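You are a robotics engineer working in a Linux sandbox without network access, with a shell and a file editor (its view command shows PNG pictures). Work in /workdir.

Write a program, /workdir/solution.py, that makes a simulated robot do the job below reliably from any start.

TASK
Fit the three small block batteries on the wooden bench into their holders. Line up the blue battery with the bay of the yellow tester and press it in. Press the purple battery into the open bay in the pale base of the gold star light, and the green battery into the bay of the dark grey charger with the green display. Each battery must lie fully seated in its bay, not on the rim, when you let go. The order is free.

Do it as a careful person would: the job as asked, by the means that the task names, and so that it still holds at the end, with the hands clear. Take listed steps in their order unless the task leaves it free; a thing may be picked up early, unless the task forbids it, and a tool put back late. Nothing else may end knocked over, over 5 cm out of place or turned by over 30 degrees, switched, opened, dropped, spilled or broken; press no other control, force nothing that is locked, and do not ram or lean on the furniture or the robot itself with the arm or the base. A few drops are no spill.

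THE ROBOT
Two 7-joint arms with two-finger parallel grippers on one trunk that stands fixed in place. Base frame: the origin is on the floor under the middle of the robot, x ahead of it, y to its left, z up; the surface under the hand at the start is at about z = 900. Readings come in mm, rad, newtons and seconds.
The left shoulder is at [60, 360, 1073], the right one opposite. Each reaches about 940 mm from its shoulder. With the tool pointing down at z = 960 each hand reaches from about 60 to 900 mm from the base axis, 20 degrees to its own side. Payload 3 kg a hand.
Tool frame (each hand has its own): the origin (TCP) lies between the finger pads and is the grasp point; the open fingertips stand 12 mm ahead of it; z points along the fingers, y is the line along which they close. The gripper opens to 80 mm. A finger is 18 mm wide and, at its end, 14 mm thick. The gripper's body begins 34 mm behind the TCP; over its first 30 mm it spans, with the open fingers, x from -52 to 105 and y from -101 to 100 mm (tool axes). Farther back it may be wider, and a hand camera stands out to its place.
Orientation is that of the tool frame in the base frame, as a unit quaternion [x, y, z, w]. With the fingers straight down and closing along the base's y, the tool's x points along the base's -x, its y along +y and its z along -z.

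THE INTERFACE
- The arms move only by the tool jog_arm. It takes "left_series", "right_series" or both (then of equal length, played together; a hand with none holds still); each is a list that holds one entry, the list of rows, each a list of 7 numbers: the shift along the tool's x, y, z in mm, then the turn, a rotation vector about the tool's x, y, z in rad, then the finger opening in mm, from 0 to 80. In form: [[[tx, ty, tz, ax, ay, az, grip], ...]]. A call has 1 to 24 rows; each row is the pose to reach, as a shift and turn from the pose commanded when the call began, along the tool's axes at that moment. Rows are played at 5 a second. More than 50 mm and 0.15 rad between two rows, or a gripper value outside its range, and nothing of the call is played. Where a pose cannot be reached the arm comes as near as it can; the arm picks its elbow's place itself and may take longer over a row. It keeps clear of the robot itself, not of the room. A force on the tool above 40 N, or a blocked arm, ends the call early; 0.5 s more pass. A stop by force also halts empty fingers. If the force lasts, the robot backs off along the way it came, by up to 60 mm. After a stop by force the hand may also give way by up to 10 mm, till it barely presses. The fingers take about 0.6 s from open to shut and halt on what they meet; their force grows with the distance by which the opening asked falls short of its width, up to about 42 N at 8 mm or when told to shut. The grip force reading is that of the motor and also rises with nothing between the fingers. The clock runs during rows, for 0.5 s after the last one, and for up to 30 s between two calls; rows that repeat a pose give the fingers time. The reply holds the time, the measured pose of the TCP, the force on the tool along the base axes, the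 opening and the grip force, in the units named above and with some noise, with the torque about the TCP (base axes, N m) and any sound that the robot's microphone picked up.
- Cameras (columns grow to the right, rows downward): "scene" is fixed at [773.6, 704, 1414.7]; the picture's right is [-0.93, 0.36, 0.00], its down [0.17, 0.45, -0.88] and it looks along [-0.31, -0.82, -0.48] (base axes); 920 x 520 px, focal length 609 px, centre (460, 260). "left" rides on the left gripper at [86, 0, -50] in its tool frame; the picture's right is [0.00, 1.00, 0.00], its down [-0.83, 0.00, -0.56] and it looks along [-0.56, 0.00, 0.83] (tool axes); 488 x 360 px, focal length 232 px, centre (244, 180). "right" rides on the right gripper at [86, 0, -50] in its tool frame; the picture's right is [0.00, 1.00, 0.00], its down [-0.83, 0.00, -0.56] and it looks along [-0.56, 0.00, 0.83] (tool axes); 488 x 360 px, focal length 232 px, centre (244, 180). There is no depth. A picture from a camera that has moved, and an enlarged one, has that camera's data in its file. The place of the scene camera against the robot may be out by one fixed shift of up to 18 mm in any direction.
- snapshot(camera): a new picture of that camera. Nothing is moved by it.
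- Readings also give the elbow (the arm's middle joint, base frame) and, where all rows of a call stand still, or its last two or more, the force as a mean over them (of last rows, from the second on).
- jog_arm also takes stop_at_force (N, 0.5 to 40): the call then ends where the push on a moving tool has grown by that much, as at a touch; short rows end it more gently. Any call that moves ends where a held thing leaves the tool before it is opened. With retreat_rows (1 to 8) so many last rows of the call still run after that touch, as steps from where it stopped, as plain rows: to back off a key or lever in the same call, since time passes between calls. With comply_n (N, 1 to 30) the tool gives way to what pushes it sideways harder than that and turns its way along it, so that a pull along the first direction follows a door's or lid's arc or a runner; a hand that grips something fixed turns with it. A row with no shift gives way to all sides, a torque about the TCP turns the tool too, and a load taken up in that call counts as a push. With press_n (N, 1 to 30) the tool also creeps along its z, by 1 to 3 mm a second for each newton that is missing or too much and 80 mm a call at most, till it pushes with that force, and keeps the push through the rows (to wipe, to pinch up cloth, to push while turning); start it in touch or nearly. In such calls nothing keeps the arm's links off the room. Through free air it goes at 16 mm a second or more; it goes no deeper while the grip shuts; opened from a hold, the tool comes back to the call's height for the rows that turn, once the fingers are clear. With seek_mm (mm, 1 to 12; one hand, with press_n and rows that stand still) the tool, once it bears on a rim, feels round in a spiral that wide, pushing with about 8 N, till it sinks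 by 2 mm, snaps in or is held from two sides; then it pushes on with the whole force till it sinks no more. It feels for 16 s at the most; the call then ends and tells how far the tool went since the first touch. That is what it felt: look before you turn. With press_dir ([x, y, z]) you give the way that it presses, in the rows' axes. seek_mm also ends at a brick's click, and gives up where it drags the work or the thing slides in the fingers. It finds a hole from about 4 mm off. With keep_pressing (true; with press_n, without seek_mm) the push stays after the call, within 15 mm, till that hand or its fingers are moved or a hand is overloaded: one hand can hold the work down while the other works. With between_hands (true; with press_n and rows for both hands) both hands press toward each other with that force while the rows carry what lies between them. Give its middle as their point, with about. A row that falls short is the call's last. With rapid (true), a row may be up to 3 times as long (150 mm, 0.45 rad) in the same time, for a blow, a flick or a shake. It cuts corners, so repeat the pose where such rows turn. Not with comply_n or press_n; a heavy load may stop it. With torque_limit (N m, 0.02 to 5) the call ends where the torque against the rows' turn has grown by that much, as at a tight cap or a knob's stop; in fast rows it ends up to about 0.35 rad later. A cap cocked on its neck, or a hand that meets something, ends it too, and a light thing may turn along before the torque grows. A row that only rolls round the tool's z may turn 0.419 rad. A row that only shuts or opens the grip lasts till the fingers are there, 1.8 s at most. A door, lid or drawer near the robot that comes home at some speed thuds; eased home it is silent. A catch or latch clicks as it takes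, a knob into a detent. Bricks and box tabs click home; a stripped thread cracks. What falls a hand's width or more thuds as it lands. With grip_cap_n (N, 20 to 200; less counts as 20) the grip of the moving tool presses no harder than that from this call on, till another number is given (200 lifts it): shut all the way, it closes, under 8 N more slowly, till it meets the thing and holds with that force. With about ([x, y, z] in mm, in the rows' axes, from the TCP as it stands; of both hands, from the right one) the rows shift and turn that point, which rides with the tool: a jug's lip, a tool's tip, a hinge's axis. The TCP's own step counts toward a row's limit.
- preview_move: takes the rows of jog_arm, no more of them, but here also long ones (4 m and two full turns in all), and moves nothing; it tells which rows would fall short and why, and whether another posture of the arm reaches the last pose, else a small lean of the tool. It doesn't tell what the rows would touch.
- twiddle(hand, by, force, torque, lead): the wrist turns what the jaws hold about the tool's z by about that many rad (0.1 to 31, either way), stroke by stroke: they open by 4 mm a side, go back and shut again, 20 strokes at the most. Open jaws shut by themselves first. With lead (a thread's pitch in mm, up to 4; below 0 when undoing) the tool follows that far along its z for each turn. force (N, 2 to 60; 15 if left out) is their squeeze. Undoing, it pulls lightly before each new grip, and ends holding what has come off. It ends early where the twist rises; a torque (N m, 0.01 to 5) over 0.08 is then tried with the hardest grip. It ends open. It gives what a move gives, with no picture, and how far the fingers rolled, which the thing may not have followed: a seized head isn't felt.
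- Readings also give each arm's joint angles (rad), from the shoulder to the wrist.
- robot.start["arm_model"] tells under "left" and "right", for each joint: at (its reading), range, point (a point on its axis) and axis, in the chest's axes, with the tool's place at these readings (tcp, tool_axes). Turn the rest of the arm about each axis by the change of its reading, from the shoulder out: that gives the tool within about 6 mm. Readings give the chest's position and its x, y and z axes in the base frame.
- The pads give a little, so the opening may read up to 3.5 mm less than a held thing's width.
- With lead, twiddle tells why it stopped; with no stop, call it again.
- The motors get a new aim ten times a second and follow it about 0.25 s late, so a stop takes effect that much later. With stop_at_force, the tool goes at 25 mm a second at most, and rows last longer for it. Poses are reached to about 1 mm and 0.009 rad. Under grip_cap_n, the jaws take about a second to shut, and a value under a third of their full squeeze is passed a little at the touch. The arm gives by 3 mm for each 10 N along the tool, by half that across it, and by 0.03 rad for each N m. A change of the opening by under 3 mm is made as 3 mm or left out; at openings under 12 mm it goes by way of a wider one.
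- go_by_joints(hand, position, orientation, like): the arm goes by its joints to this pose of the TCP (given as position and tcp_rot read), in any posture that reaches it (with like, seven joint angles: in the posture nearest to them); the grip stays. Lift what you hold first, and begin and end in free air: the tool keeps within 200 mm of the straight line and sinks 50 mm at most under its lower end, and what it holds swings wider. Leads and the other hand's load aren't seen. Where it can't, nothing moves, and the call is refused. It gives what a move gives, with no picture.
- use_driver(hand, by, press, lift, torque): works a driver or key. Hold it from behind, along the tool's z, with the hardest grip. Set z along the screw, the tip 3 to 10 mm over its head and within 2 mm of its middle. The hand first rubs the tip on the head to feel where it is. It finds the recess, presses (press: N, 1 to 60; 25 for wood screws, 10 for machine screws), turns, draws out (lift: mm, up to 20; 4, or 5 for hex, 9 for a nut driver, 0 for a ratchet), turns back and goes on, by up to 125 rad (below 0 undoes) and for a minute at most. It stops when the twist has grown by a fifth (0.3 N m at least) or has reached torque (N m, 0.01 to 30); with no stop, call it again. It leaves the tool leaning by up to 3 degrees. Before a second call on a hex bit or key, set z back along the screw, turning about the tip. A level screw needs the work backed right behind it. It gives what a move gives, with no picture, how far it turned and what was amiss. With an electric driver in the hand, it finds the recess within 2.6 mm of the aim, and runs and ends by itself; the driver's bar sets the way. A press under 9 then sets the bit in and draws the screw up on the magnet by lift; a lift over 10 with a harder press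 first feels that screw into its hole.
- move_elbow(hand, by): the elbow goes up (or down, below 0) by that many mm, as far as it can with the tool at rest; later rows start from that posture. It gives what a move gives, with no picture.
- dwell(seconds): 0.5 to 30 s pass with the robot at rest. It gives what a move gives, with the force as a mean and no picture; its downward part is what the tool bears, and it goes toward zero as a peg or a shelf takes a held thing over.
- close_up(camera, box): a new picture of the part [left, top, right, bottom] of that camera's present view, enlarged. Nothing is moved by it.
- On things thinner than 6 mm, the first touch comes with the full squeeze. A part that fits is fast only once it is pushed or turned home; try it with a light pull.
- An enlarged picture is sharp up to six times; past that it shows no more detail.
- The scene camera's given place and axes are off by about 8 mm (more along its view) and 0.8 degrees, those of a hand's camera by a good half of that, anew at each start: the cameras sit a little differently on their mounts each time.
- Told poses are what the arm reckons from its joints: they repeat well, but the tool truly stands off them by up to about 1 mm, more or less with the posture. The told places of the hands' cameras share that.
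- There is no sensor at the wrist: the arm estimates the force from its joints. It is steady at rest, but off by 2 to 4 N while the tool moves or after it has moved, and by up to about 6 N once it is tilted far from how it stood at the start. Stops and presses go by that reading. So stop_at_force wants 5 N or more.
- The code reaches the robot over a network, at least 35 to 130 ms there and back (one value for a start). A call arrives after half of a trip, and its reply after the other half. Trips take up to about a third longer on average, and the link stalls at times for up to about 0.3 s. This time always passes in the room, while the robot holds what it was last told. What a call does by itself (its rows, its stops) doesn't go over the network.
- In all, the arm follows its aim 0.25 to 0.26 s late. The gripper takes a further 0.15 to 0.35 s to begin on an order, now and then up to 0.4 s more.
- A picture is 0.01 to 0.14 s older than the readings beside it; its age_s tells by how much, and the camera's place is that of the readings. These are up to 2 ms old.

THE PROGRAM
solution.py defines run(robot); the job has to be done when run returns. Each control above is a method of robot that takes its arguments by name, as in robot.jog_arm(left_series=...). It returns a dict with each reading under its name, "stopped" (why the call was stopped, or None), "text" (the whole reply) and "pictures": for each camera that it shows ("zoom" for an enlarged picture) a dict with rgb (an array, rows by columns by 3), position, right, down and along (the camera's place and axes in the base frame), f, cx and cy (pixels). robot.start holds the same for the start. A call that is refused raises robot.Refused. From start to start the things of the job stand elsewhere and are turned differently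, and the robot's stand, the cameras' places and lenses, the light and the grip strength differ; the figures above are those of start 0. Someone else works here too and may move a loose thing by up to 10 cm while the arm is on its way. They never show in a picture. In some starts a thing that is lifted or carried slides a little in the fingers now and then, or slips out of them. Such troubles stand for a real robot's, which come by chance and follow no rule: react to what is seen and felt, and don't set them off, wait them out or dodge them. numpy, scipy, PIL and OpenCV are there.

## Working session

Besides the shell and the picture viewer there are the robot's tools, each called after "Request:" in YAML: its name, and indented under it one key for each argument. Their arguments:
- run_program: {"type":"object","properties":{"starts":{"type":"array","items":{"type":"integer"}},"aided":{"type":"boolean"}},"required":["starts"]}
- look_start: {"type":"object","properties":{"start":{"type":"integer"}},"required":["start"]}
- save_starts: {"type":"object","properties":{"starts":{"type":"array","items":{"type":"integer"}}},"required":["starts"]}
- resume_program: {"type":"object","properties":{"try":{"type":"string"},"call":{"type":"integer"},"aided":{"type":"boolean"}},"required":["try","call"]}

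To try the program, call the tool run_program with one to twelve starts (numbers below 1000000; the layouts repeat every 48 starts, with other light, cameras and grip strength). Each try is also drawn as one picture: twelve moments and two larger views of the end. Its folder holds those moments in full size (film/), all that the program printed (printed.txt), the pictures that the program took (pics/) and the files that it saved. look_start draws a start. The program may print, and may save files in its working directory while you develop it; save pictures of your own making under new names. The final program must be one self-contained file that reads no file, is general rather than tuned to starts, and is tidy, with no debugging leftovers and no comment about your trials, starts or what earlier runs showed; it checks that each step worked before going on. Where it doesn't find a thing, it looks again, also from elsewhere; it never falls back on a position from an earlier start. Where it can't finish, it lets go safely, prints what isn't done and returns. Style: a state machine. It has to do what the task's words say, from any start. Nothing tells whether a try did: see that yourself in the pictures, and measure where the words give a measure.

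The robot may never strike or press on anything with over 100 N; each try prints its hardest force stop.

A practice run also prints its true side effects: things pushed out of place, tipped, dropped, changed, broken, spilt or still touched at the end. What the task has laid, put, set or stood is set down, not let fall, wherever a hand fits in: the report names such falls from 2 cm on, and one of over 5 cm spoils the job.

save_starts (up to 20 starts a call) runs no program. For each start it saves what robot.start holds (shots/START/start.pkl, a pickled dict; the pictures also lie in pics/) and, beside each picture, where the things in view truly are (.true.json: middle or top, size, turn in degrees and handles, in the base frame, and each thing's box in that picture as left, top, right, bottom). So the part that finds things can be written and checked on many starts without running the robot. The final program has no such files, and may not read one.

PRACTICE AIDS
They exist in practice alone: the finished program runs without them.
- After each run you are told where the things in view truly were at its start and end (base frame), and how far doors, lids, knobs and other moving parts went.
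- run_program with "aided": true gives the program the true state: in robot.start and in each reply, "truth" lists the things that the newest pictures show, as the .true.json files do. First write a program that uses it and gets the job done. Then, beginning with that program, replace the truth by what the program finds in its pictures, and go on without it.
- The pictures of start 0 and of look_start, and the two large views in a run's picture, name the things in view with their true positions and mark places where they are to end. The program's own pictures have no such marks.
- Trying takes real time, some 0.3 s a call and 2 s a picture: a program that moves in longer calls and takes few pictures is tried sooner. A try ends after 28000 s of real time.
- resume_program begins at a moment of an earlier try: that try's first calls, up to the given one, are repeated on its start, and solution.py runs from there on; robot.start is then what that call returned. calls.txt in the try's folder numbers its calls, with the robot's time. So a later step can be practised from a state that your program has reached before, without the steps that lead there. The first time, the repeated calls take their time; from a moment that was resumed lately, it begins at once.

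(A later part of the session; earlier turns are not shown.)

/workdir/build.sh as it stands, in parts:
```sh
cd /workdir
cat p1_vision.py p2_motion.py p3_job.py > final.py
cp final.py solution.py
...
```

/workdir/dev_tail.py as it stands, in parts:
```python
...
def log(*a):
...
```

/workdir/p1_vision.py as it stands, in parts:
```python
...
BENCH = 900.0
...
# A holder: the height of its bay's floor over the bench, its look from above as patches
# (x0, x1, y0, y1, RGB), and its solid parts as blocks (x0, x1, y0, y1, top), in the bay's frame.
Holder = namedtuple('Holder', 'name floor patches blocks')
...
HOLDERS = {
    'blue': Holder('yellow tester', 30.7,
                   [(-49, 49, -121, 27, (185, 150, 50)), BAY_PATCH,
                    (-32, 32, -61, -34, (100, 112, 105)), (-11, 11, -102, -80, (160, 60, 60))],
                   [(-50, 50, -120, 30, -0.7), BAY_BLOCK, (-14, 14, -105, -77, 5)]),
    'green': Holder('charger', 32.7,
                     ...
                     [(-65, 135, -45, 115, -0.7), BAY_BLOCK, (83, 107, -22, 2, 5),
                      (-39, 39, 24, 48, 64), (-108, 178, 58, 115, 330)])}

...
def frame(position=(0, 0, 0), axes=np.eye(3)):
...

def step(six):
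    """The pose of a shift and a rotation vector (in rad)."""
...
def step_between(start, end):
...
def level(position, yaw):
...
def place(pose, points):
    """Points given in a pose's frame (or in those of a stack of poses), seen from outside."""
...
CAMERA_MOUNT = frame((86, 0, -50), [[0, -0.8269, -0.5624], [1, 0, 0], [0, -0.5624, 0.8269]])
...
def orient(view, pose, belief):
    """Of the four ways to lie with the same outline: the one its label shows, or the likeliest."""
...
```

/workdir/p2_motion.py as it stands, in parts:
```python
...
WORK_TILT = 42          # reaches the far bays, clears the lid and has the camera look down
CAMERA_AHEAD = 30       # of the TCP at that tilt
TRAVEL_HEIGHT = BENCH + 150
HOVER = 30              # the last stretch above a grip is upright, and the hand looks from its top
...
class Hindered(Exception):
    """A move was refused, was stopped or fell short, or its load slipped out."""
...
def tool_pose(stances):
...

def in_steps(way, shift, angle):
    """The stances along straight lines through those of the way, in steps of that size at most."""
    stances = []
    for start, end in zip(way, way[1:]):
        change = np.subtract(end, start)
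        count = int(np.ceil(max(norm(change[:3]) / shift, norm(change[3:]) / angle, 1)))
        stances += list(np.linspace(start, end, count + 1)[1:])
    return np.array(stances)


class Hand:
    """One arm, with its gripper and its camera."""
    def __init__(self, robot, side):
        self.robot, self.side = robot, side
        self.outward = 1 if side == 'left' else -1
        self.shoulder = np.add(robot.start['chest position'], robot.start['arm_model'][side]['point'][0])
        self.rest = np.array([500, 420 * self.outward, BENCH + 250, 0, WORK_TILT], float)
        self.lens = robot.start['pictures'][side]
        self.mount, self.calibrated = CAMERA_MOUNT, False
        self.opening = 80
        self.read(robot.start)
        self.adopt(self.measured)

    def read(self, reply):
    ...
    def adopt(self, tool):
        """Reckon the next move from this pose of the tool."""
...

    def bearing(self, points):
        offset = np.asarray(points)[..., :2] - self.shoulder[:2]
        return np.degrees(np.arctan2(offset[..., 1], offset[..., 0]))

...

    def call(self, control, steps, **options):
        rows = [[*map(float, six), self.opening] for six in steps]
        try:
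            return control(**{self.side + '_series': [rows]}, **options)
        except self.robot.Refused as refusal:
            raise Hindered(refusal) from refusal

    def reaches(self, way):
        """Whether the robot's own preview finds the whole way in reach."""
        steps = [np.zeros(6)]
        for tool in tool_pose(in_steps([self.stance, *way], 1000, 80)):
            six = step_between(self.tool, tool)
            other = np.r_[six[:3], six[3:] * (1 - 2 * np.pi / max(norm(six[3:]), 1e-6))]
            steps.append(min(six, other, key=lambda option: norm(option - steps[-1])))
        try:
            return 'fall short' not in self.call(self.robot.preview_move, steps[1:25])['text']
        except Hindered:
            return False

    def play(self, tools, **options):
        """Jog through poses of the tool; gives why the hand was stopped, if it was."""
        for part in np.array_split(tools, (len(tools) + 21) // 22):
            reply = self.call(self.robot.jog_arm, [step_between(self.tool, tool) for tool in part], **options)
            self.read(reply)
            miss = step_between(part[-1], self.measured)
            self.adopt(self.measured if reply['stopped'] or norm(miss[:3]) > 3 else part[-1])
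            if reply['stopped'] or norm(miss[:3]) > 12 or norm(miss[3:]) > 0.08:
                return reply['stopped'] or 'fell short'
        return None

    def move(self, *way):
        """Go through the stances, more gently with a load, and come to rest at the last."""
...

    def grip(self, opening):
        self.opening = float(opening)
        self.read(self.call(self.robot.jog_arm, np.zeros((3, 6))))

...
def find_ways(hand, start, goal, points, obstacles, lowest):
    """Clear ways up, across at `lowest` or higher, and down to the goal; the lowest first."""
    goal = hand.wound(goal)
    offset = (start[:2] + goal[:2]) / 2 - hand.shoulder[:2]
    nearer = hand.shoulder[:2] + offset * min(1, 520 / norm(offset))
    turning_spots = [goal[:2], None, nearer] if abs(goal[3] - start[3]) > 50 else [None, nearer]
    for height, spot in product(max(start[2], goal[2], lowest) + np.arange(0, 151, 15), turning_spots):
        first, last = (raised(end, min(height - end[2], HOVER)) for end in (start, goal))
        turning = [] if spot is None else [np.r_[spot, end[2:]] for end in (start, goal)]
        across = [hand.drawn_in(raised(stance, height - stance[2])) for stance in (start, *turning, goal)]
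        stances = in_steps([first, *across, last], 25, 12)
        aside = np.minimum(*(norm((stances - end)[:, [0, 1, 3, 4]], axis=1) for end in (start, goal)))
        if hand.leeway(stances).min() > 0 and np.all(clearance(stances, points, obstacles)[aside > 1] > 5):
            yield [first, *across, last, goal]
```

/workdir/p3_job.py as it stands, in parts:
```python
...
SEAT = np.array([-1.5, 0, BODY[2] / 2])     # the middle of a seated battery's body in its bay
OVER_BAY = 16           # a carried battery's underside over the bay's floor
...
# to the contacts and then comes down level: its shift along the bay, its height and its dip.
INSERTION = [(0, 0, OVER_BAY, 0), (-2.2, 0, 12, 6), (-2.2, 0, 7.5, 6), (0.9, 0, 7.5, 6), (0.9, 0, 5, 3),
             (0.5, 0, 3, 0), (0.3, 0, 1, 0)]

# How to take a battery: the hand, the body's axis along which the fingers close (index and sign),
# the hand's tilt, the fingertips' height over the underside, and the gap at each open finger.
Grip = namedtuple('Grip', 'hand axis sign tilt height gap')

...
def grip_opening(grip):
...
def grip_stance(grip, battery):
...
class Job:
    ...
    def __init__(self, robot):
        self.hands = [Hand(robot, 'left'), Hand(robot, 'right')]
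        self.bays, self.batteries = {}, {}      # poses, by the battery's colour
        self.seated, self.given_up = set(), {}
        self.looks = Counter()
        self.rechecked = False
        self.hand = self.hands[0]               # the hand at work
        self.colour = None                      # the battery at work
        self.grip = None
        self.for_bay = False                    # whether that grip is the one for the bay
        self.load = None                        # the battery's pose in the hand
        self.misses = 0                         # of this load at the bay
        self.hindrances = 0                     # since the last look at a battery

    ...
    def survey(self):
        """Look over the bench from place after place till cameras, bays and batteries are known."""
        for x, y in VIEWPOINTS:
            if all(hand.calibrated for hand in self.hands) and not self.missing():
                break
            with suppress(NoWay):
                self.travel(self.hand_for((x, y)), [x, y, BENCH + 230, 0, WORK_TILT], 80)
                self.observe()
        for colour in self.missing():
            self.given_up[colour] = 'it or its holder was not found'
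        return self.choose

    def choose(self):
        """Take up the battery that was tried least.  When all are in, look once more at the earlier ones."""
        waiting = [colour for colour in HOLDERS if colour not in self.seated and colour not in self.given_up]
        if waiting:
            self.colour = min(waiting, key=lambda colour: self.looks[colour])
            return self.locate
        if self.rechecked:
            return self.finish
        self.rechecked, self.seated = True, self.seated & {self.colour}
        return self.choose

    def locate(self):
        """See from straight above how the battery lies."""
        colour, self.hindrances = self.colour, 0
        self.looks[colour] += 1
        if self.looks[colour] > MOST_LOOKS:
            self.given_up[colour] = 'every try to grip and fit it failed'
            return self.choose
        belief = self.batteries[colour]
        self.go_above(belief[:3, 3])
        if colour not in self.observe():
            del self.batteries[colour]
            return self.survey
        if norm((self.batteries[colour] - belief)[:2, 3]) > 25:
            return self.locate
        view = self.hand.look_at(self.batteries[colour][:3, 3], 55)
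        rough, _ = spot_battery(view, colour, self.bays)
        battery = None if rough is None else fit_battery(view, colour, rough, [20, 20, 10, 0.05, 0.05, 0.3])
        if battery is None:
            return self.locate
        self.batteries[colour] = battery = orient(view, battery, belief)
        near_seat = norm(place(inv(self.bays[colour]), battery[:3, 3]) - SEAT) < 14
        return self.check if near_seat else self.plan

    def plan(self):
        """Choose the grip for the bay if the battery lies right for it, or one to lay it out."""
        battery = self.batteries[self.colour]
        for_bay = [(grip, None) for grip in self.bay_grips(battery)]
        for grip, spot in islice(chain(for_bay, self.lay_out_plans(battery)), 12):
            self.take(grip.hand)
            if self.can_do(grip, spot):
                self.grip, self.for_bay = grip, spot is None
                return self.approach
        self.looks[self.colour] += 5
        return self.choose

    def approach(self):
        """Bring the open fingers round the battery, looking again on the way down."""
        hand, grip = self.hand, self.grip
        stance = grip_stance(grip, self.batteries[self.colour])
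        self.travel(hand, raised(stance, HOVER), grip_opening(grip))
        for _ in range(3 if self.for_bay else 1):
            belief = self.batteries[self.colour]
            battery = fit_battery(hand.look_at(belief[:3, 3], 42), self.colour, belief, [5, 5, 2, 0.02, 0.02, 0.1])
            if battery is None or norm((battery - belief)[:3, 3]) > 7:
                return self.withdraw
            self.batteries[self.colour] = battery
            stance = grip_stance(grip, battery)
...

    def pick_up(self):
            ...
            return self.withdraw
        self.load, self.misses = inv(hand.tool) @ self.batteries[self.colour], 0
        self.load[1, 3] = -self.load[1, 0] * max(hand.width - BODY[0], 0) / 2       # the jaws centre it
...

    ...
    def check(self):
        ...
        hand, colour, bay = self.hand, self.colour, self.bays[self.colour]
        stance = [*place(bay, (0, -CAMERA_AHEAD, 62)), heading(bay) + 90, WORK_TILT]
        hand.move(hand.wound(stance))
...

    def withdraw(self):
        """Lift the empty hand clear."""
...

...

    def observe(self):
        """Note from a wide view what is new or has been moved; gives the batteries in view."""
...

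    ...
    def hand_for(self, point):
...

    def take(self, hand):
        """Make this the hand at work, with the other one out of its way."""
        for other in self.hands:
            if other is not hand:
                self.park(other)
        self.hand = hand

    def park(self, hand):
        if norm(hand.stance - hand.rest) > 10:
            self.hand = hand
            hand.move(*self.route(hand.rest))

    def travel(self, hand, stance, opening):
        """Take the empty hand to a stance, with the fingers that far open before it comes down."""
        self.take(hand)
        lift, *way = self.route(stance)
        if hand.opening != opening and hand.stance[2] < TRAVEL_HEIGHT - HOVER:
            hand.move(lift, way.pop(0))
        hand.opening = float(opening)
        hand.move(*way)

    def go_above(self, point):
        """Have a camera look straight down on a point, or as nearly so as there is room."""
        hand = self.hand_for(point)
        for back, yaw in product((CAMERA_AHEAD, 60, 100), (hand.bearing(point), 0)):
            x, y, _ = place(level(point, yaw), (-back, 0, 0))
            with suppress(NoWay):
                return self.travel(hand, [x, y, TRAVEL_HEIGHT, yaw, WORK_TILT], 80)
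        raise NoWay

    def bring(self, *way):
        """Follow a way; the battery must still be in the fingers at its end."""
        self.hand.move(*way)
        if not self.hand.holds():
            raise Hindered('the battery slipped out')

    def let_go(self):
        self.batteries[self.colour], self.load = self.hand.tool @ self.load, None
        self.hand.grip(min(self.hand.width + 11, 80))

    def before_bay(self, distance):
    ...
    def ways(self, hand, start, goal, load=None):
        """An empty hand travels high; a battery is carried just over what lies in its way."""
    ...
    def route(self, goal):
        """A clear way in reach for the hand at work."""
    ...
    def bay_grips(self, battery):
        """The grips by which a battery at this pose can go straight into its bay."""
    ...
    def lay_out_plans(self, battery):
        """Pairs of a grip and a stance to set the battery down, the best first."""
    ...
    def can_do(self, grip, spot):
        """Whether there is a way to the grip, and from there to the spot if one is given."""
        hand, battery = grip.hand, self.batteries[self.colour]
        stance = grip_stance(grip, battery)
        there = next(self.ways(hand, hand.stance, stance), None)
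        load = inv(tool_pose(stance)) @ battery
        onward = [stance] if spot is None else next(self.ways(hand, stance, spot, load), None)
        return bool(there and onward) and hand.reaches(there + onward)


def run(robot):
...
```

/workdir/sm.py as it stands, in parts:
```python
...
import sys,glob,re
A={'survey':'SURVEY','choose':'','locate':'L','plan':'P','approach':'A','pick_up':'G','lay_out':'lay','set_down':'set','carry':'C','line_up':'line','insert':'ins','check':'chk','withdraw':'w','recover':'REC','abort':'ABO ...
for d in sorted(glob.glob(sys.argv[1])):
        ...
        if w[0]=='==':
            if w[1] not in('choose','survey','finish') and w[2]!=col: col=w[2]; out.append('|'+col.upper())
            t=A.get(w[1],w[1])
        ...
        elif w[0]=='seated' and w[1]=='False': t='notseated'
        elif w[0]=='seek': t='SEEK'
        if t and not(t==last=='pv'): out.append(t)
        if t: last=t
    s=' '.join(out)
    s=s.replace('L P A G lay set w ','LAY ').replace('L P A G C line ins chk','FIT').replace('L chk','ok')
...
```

```bash
cd /workdir && awk '/line_up green/{c=1} c&&n++<24' runs/016_start141/log.txt | cut -c1-120; grep -h -E "seated|press" runs/016_start1[123]*/log.txt | cut -c1-60 | paste - - - | head -20; awk '/locate blue/{c=1} c&&n++<16' runs/016_start119/log.txt | cut -c1-120
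```

```text
== line_up green left [705.7  42.4 979.9   0.7  42. ] [ 0.7  0.5 -0.3  1.9 -0.9  0.3 -1.8]
   bay [829.7  41.1 933.8] yaw -89.7 sl 0.0 
   bat [794.1  43.1 957.4] yaw -89.4 sl 1.9 h 12.6 
== insert green left [794.9  43.  976.7   0.7  41.9] [ 0.5  0.7 -0.1  1.6 -0.7  0.3 -2.1]
   bat [830.   41.  946.8] yaw -90.1 sl 1.0 h 12.5 
   seated False [1.6 0.4 4.8]
== line_up green left [831.2  40.9 973.4   0.1  41.9] [ 0.5  0.8 -0.1  1.4 -0.7  0.4 -2.2]
   bay [829.8  41.  933.8] yaw -89.7 sl 0.0 
   bat [795.7  43.  958. ] yaw -89.2 sl 3.6 h 12.8 
== insert green left [796.5  43.2 977.6   0.6  42. ] [ 0.5  0.7 -0.1  1.6 -0.7  0.3 -2.1]
   bat [829.3  41.6 946.6] yaw -89.8 sl 3.1 h 12.8 
   seated False [ 0.9 -0.5  4.6]
== line_up green left [830.5  41.1 973.7  -0.   41.9] [ 0.4  0.8 -0.1  1.4 -0.7  0.4 -2.2]
   bay [830.   40.9 933.6] yaw -89.8 sl 0.0 
   bat [795.5  43.7 958.5] yaw -90.1 sl 1.2 h 12.5 
== insert green left [796.   43.6 977.7  -0.1  42. ] [ 0.5  0.7 -0.1  1.6 -0.7  0.3 -2.1]
   press [831.5, 41.0, 959.8] [-0.7, 4.0, 11.3] 42.9
   bat [830.4  41.7 940.9] yaw -89.6 sl 2.1 h 12.5 
   seated True [ 0.7  0.5 -0.9]
== check green left [830.7  41.1 982.2   0.3  41.9] [ 0.5  0.8 -0.1  1.4 -0.6  0.4 -2.2]
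   bat [831.   41.5 941.6] yaw -89.7 sl 2.1 h 47.2 
   seated True [ 0.9  1.1 -0.2]
== choose green left [799.2  41.5 995.6   0.4  42.1] [ 0.5  0.7 -0.1  1.5 -0.7  0.3 -2.1]
== locate purple left [799.2  41.5 995.6   0.4  42.1] [ 0.5  0.7 -0.1  1.5 -0.7  0.3 -2.1]
   press [879.0, -8.4, 959.6] [-2.0, 0.0, 12.1] 43.0	   seated True [-0.  -0.4 -0.3]	   seated True [ 0.3 -0.3  0. ]
   press [893.8, -293.2, 949.5] [-2.4, 0.9, 11.7] 43.0	   seated True [-0.4  0.5 -0.7]	   seated True [-0.2  0.3 -0.8]
   seated True [ 0.4 -0.3 -0.1]	   press [853.8, 251.8, 955.6] [-1.9, -0.5, 11.7] 43.2	   seated True [ 0.7  0.  -2.1]
   seated True [ 0.7  0.6 -1.3]	   press [830.9, 42.6, 958.2] [-0.2, -1.5, 10.7] 43.2	   seated True [ 0.3 -0.1 -1.3]
   seated True [-0.1  0.7 -0.3]	   press [844.0, -243.6, 950.1] [-0.2, -2.3, 10.9] 43.2	   seated True [-0.4  0.3 -0.8]
   seated True [-0.5  0.5 -0.6]	   seated True [ 0.4  1.1 -0.8]	   seated True [ 0.1  0.2 -0.7]
   press [804.1, 150.7, 956.5] [-3.5, 0.3, 11.3] 43.2	   seated True [ 0.7  1.1 -0.6]	   seated True [1.3 1.3 0.5]
   press [780.0, -57.7, 960.0] [3.9, -0.6, 11.2] 42.9	   seated True [ 0.1  0.2 -0.9]	   seated True [ 0.2 -0.   0.1]
   press [793.6, -342.9, 949.8] [2.6, -1.1, 11.2] 43.2	   seated True [ 0.4  1.  -0.4]	   seated True [ 0.2  0.5 -0.4]
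   seated True [1.5 1.  0.7]	   seated True [ 0.4 -0.1 -0.2]	
== locate blue right [ 689.4 -259.6 1130.5    0.1   41.8] [ 0.8 -0.  -0.7  2.2 -0.4  0.2 -2.6]
   bat [881.9  92.4 908.8] yaw -1.6 sl 0.8 h 134.7 
== plan blue left [ 853.2  102.  1050.2  -17.9   41.9] [ 0.3  0.7 -0.   1.5  0.   0.3 -3.2]
   grip left (np.int64(1), 1, 30, 8.5, 3.5) for_bay False cpu 0.4
== approach blue left [ 853.2  102.  1050.2  -17.9   41.9] [ 0.3  0.7 -0.   1.5  0.   0.3 -3.2]
   bat None  guess [881.9  92.4 908.8] yaw 178.4 sl 0.8
== withdraw blue left [881.4  92.  953.8  -1.6  30.1] [ 0.5  1.  -0.2  1.1  0.   0.6 -2.8]
== locate blue left [881.4  92.  983.8  -1.6  30.1] [ 0.5  0.9 -0.2  1.   0.   0.7 -2.8]
== locate blue left [ 853.4  101.6 1050.   -18.    42. ] [ 0.3  0.7 -0.   1.4  0.   0.3 -3.2]
   bat [806.1  86.7 908.3] yaw -0.9 sl 0.3 h 134.6 
== plan blue left [ 777.4   98.3 1049.7  -19.9   42.1] [ 0.4  0.4 -0.   1.8  0.1  0.2 -3.2]
   grip left (np.int64(0), 1, 0, 3, 7) for_bay False cpu 0.8
== approach blue left [ 777.4   98.3 1049.7  -19.9   42.1] [ 0.4  0.4 -0.   1.8  0.1  0.2 -3.2]
   HINDERED NoWay()
== recover blue left [ 777.4   98.3 1049.7  -19.9   42.1] [ 0.4  0.4 -0.   1.8  0.1  0.2 -3.2]
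== withdraw blue left [ 777.4   98.3 1049.7  -19.9   42.1] [ 0.4  0.4 -0.   1.8  0.1  0.2 -3.2]
```

```bash
cd /workdir && python - <<'E'
p=open('p1_vision.py').read()
p=p.replace("""# (x0, x1, y0, y1, RGB), and its solid parts as blocks (x0, x1, y0, y1, top), in the bay's frame.""",
"""# (x0, x1, y0, y1, RGB), and as blocks (x0, x1, y0, y1, top) its solid parts and the room that is
# left to its neighbours at the ends of the bench; all in the bay's frame.""")
p=p.replace("""BAY_BLOCK, (-14, 14, -105, -77, 5)]),""","""BAY_BLOCK, (-14, 14, -105, -77, 5),
                    (-450, -355, -300, 0, 112), (-430, -235, -65, 200, 190)]),""")
p=p.replace("""(-108, 178, 58, 115, 330)])}""","""(-108, 178, 58, 115, 330), (280, 480, -20, 200, 280)])}""")
open('p1_vision.py','w').write(p)

p=open('p2_motion.py').read()
p=p.replace("""CAMERA_AHEAD = 30       # of the TCP at that tilt
""","""LOOK_TILT = 20          # has what is straight below in view, with the wrist well bent
""")
p=p.replace('''def in_steps(''','''def camera_ahead(tilt):
    return (tool_pose([0, 0, 0, 0, tilt]) @ CAMERA_MOUNT)[0, 3]


def in_steps(''')
p=p.replace("np.array([500, 420 * self.outward, BENCH + 250, 0, WORK_TILT], float)","np.array([450, 380 * self.outward, BENCH + 290, 180 * self.outward, 0], float)")
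p=p.replace("""        for part in np.array_split(tools, (len(tools) + 21) // 22):
""","""        tools = [self.tool @ step(step_between(self.tool, tools[0]) / 2), *tools]
        for part in np.array_split(tools, (len(tools) + 23) // 24):
""")
p=p.replace('''    def bearing(self''','''    def twisted(self):
        """Whether the upper arm or the forearm has rolled far, on its way to a joint's end."""
        return np.abs(self.joints[[2, 4]]).max() > 1.1

    def bearing(self''')
p=p.replace('''    def grip(self, opening):''','''    def untwist(self):
        """From near the resting place, go there by the joints, in a posture like the first one."""
        rest = tool_pose(self.rest)
        self.read(self.ask(self.robot.go_by_joints, hand=self.side, position=rest[:3, 3].tolist(),
                           orientation=Rotation.from_matrix(rest[:3, :3]).as_quat().tolist(),
                           like=list(self.robot.start[self.side + '_joint angles'])))
        self.adopt(self.measured)

    def grip(self, opening):''')
old=p[p.index("    def call(self"):p.index("    def reaches(self")]
new='''    def ask(self, control, **arguments):
        try:
            return control(**arguments)
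        except self.robot.Refused as refusal:
            raise Hindered(refusal) from refusal

    def call(self, control, steps, **options):
        rows = [[*map(float, six), self.opening] for six in steps]
        return self.ask(control, **{self.side + '_series': [rows]}, **options)

'''
p=p.replace(old,new)
p=p.replace("""    offset = (start[:2] + goal[:2]) / 2 - hand.shoulder[:2]
    nearer = hand.shoulder[:2] + offset * min(1, 520 / norm(offset))
    turning_spots = [goal[:2], None, nearer] if abs(goal[3] - start[3]) > 50 else [None, nearer]
""","""    ends = sorted((start[:2], goal[:2]), key=lambda end: norm(end - hand.shoulder[:2]))
    turning_spots = [*ends, None] if abs(goal[3] - start[3]) > 50 else [None, *ends]
""")
open('p2_motion.py','w').write(p)

p=open('p3_job.py').read()
old=p[p.index("INSERTION = "):p.index("\n\n# How to take")]
p=p.replace(old,"INSERTION = [(0, 0, OVER_BAY, 0), (-2.2, 0, 12, 8), (-2.2, 0, 6.3, 8), (1, 0, 6.3, 8), (0.7, 0, 3.3, 2),\n             (0.4, 0, 0.5, 0)]")
p=p.replace("self.rechecked = False","self.reviewed = False")
p=p.replace("""        self.misses = 0                         # of this load at the bay
""","""        self.false_starts = 0                   # plans made since a battery was last gripped
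        self.misses = 0                         # of this load at the bay
""")
old=p[p.index("    def choose(self"):p.index("    def locate(self")]
new='''    def choose(self):
        """Take up the battery that has been tried least."""
        waiting = [colour for colour in HOLDERS if colour not in self.seated and colour not in self.given_up]
        if not waiting:
            return self.finish if self.reviewed else self.review
        self.colour = min(waiting, key=lambda colour: self.looks[colour])
        return self.locate

'''
p=p.replace(old,new)
p=p.replace("""        self.batteries[colour] = battery = orient(view, battery, belief)
        near_seat = norm(place(inv(self.bays[colour]), battery[:3, 3]) - SEAT) < 14
        return self.check if near_seat else self.plan
""","""        self.batteries[colour] = orient(view, battery, belief)
        return self.check if self.at_bay() else self.plan
""")
old=p[p.index("    def plan(self"):p.index("        for _ in range(3 if self.for_bay")]
new='''    def plan(self):
        """Choose the grip for the bay if the battery lies right for it, or else one to lay it out."""
        battery = self.batteries[self.colour]
        plans = chain([(grip, None) for grip in self.bay_grips(battery)], self.lay_out_plans(battery))
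        passed_over = self.false_starts // 2 % 3        # a grip that keeps failing makes way for the next
        workable = list(islice((plan for plan in islice(plans, 12) if self.can_do(*plan)), passed_over + 1))
        if not workable:
            self.looks[self.colour] += 5
            return self.choose
        self.grip, spot = workable[-1]
        self.for_bay = spot is None
        self.false_starts += 1
        return self.approach

    def approach(self):
        """Bring the open fingers round the battery, looking again on the way down."""
        hand, grip = self.grip.hand, self.grip
        self.take(hand)
        self.travel(self.route(grip_stance(grip, self.batteries[self.colour]))[:-1], grip_opening(grip))
'''
p=p.replace(old,new)
p=p.replace("self.load, self.misses = inv(hand.tool) @ self.batteries[self.colour], 0","self.false_starts = self.misses = 0\n        self.load = inv(hand.tool) @ self.batteries[self.colour]")
p=p.replace("""                self.travel(self.hand_for((x, y)), [x, y, BENCH + 230, 0, WORK_TILT], 80)
""","""                self.take(self.hand_for((x, y)))
                self.travel(self.route([x, y, BENCH + 230, 0, WORK_TILT]), 80)
""")
p=p.replace("(0, -CAMERA_AHEAD, 62)","(0, -camera_ahead(WORK_TILT), 62)")
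p=p.replace('''    def withdraw(self):''','''    def review(self):
        """See once more that each battery is in its bay, since someone else works here too."""
        self.reviewed = True
        for colour in [colour for colour in reversed(HOLDERS) if colour in self.seated and colour != self.colour]:
            self.colour = colour
            self.go_above(self.bays[colour][:3, 3])
            if colour not in self.observe() or not self.at_bay():
                self.seated.remove(colour)
        return self.choose

    def withdraw(self):''')
p=p.replace('''    def observe(self):''','''    def at_bay(self):
        return norm(self.batteries[self.colour][:2, 3] - place(self.bays[self.colour], SEAT)[:2]) < 12

    def observe(self):''')
old=p[p.index("    def take(self"):p.index("    def bring(self")]
new='''    def take(self, hand):
        """Make this the hand at work, in a good posture and with the other one out of its way."""
        for each in self.hands:
            if each is not hand or each.twisted():
                self.park(each)
        self.hand = hand

    def park(self, hand):
        """Rest a hand at its side.  A twisted arm may fall short on the way there."""
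        if norm(hand.stance - hand.rest) > 10:
            self.hand = hand
            way = next(self.ways(hand, hand.stance, hand.rest), None)
            if way is None:
                raise NoWay
            with suppress(Hindered):
                hand.move(*way)
        if norm((hand.stance - hand.rest)[:3]) > 150:
            raise Hindered('the hand did not get to its resting place')
        if hand.twisted() or norm(hand.stance - hand.rest) > 10:
            hand.untwist()

    def travel(self, way, opening):
        """Take the empty hand along a way, setting its fingers once it is up."""
        hand = self.hand
        if hand.opening != opening and hand.stance[2] < TRAVEL_HEIGHT - HOVER:
            hand.move(*way[:2])
            way = way[2:]
        hand.opening = float(opening)
        hand.move(*way)

    def go_above(self, point):
        """Have a camera look straight down on a point, or as nearly so as there is room."""
        self.take(self.hand_for(point))
        for back, yaw in product((0, 30, 70), (self.hand.bearing(point), 0)):
            x, y, _ = place(level(point, yaw), (-camera_ahead(LOOK_TILT) - back, 0, 0))
            with suppress(NoWay):
                return self.travel(self.route([x, y, TRAVEL_HEIGHT, yaw, LOOK_TILT]), 80)
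        raise NoWay

'''
p=p.replace(old,new)
p=p.replace("""        hand, battery = grip.hand, self.batteries[self.colour]
        stance = grip_stance(grip, battery)
        there = next(self.ways(hand, hand.stance, stance), None)
        load = inv(tool_pose(stance)) @ battery
        onward = [stance] if spot is None else next(self.ways(hand, stance, spot, load), None)
""","""        hand, battery = grip.hand, self.batteries[self.colour]
        self.take(hand)
        stance = grip_stance(grip, battery)
        if spot is None:
            spot = grip_stance(grip, self.bays[self.colour] @ frame(SEAT))
        there = next(self.ways(hand, hand.stance, stance), None)
        onward = next(self.ways(hand, stance, spot, inv(tool_pose(stance)) @ battery), None)
""")
p=p.replace("Whether there is a way to the grip, and from there to the spot if one is given.","Whether there is a way to the grip, and from there to the spot or, with none, into the bay.")
open('p3_job.py','w').write(p)
E
cat >> dev_tail.py <<'E'
_untwist = Hand.untwist
def _untwist2(self):
    j = self.joints; _untwist(self); log('   UNTWIST', self.side, j, self.joints, self.stance)
Hand.untwist = _untwist2
E
sed -i "s/        elif w\[0\]=='seek': t='SEEK'/        elif w[0]=='UNTWIST': t='u'/; s/'check':'chk'/'check':'chk','review':'|rev'/; s/not in('choose','survey','finish')/not in('choose','survey','finish','review')/" sm.py
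sed -i "s/    s=' '.join(out)/    s=' '.join(out); nu=out.count('u'); s=s.replace(' u ',' ').replace(' u ',' ')+' u%d'%nu/" sm.py
sh build.sh;  python t16.py | grep -E "#|NONE|AGAIN|c[0-9] |h[6-9]|h1|g4|t[1-4]"
```

```text
10 l a0 t0 h3 g7 c50 l67             l a1 t-10 h10 g4 c7 l23           r a1 t0 h3 g7 c50 l35              3.7
16 l a1 t0 h3 g7 c50 l28             l a1 t0 h3 g7 c50 l87             r a1 t-25 h6 g7 c9 l15 AGAIN       3.5
23 l a1 t30 h6 g7 c6 l24             r a1 t0 h3 g7 c32 l57             r a1 t0 h3 g7 c50 l93              4.5
27 l a0 t0 h3 g4 c8 l17              r a1 t0 h3 g7 c37 l114            r a1 t0 h3 g7 c50 l55              5.0
28 l a0 t0 h3 g7 c19 l45             l a0 t-10 h3 g7 c9 l59            direct                             3.4
33 l a0 t0 h3 g7 c50 l41             r a0 t25 h12 g7 c4 l4             r a0 t0 h3 g7 c50 l78              2.9
44 l a1 t0 h3 g7 c19 l24             l a0 t0 h3 g7 c50 l42             r a1 t-5 h3 g7 c8 l41              5.2
45 l a0 t25 h3 g4 c3 l19             r a1 t0 h3 g7 c50 l64             r a1 t0 h3 g7 c50 l100             4.1
46 l a1 t0 h3 g7 c8 l52              r a1 t0 h3 g7 c50 l30             r a0 t0 h3 g7 c50 l74              4.8
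```

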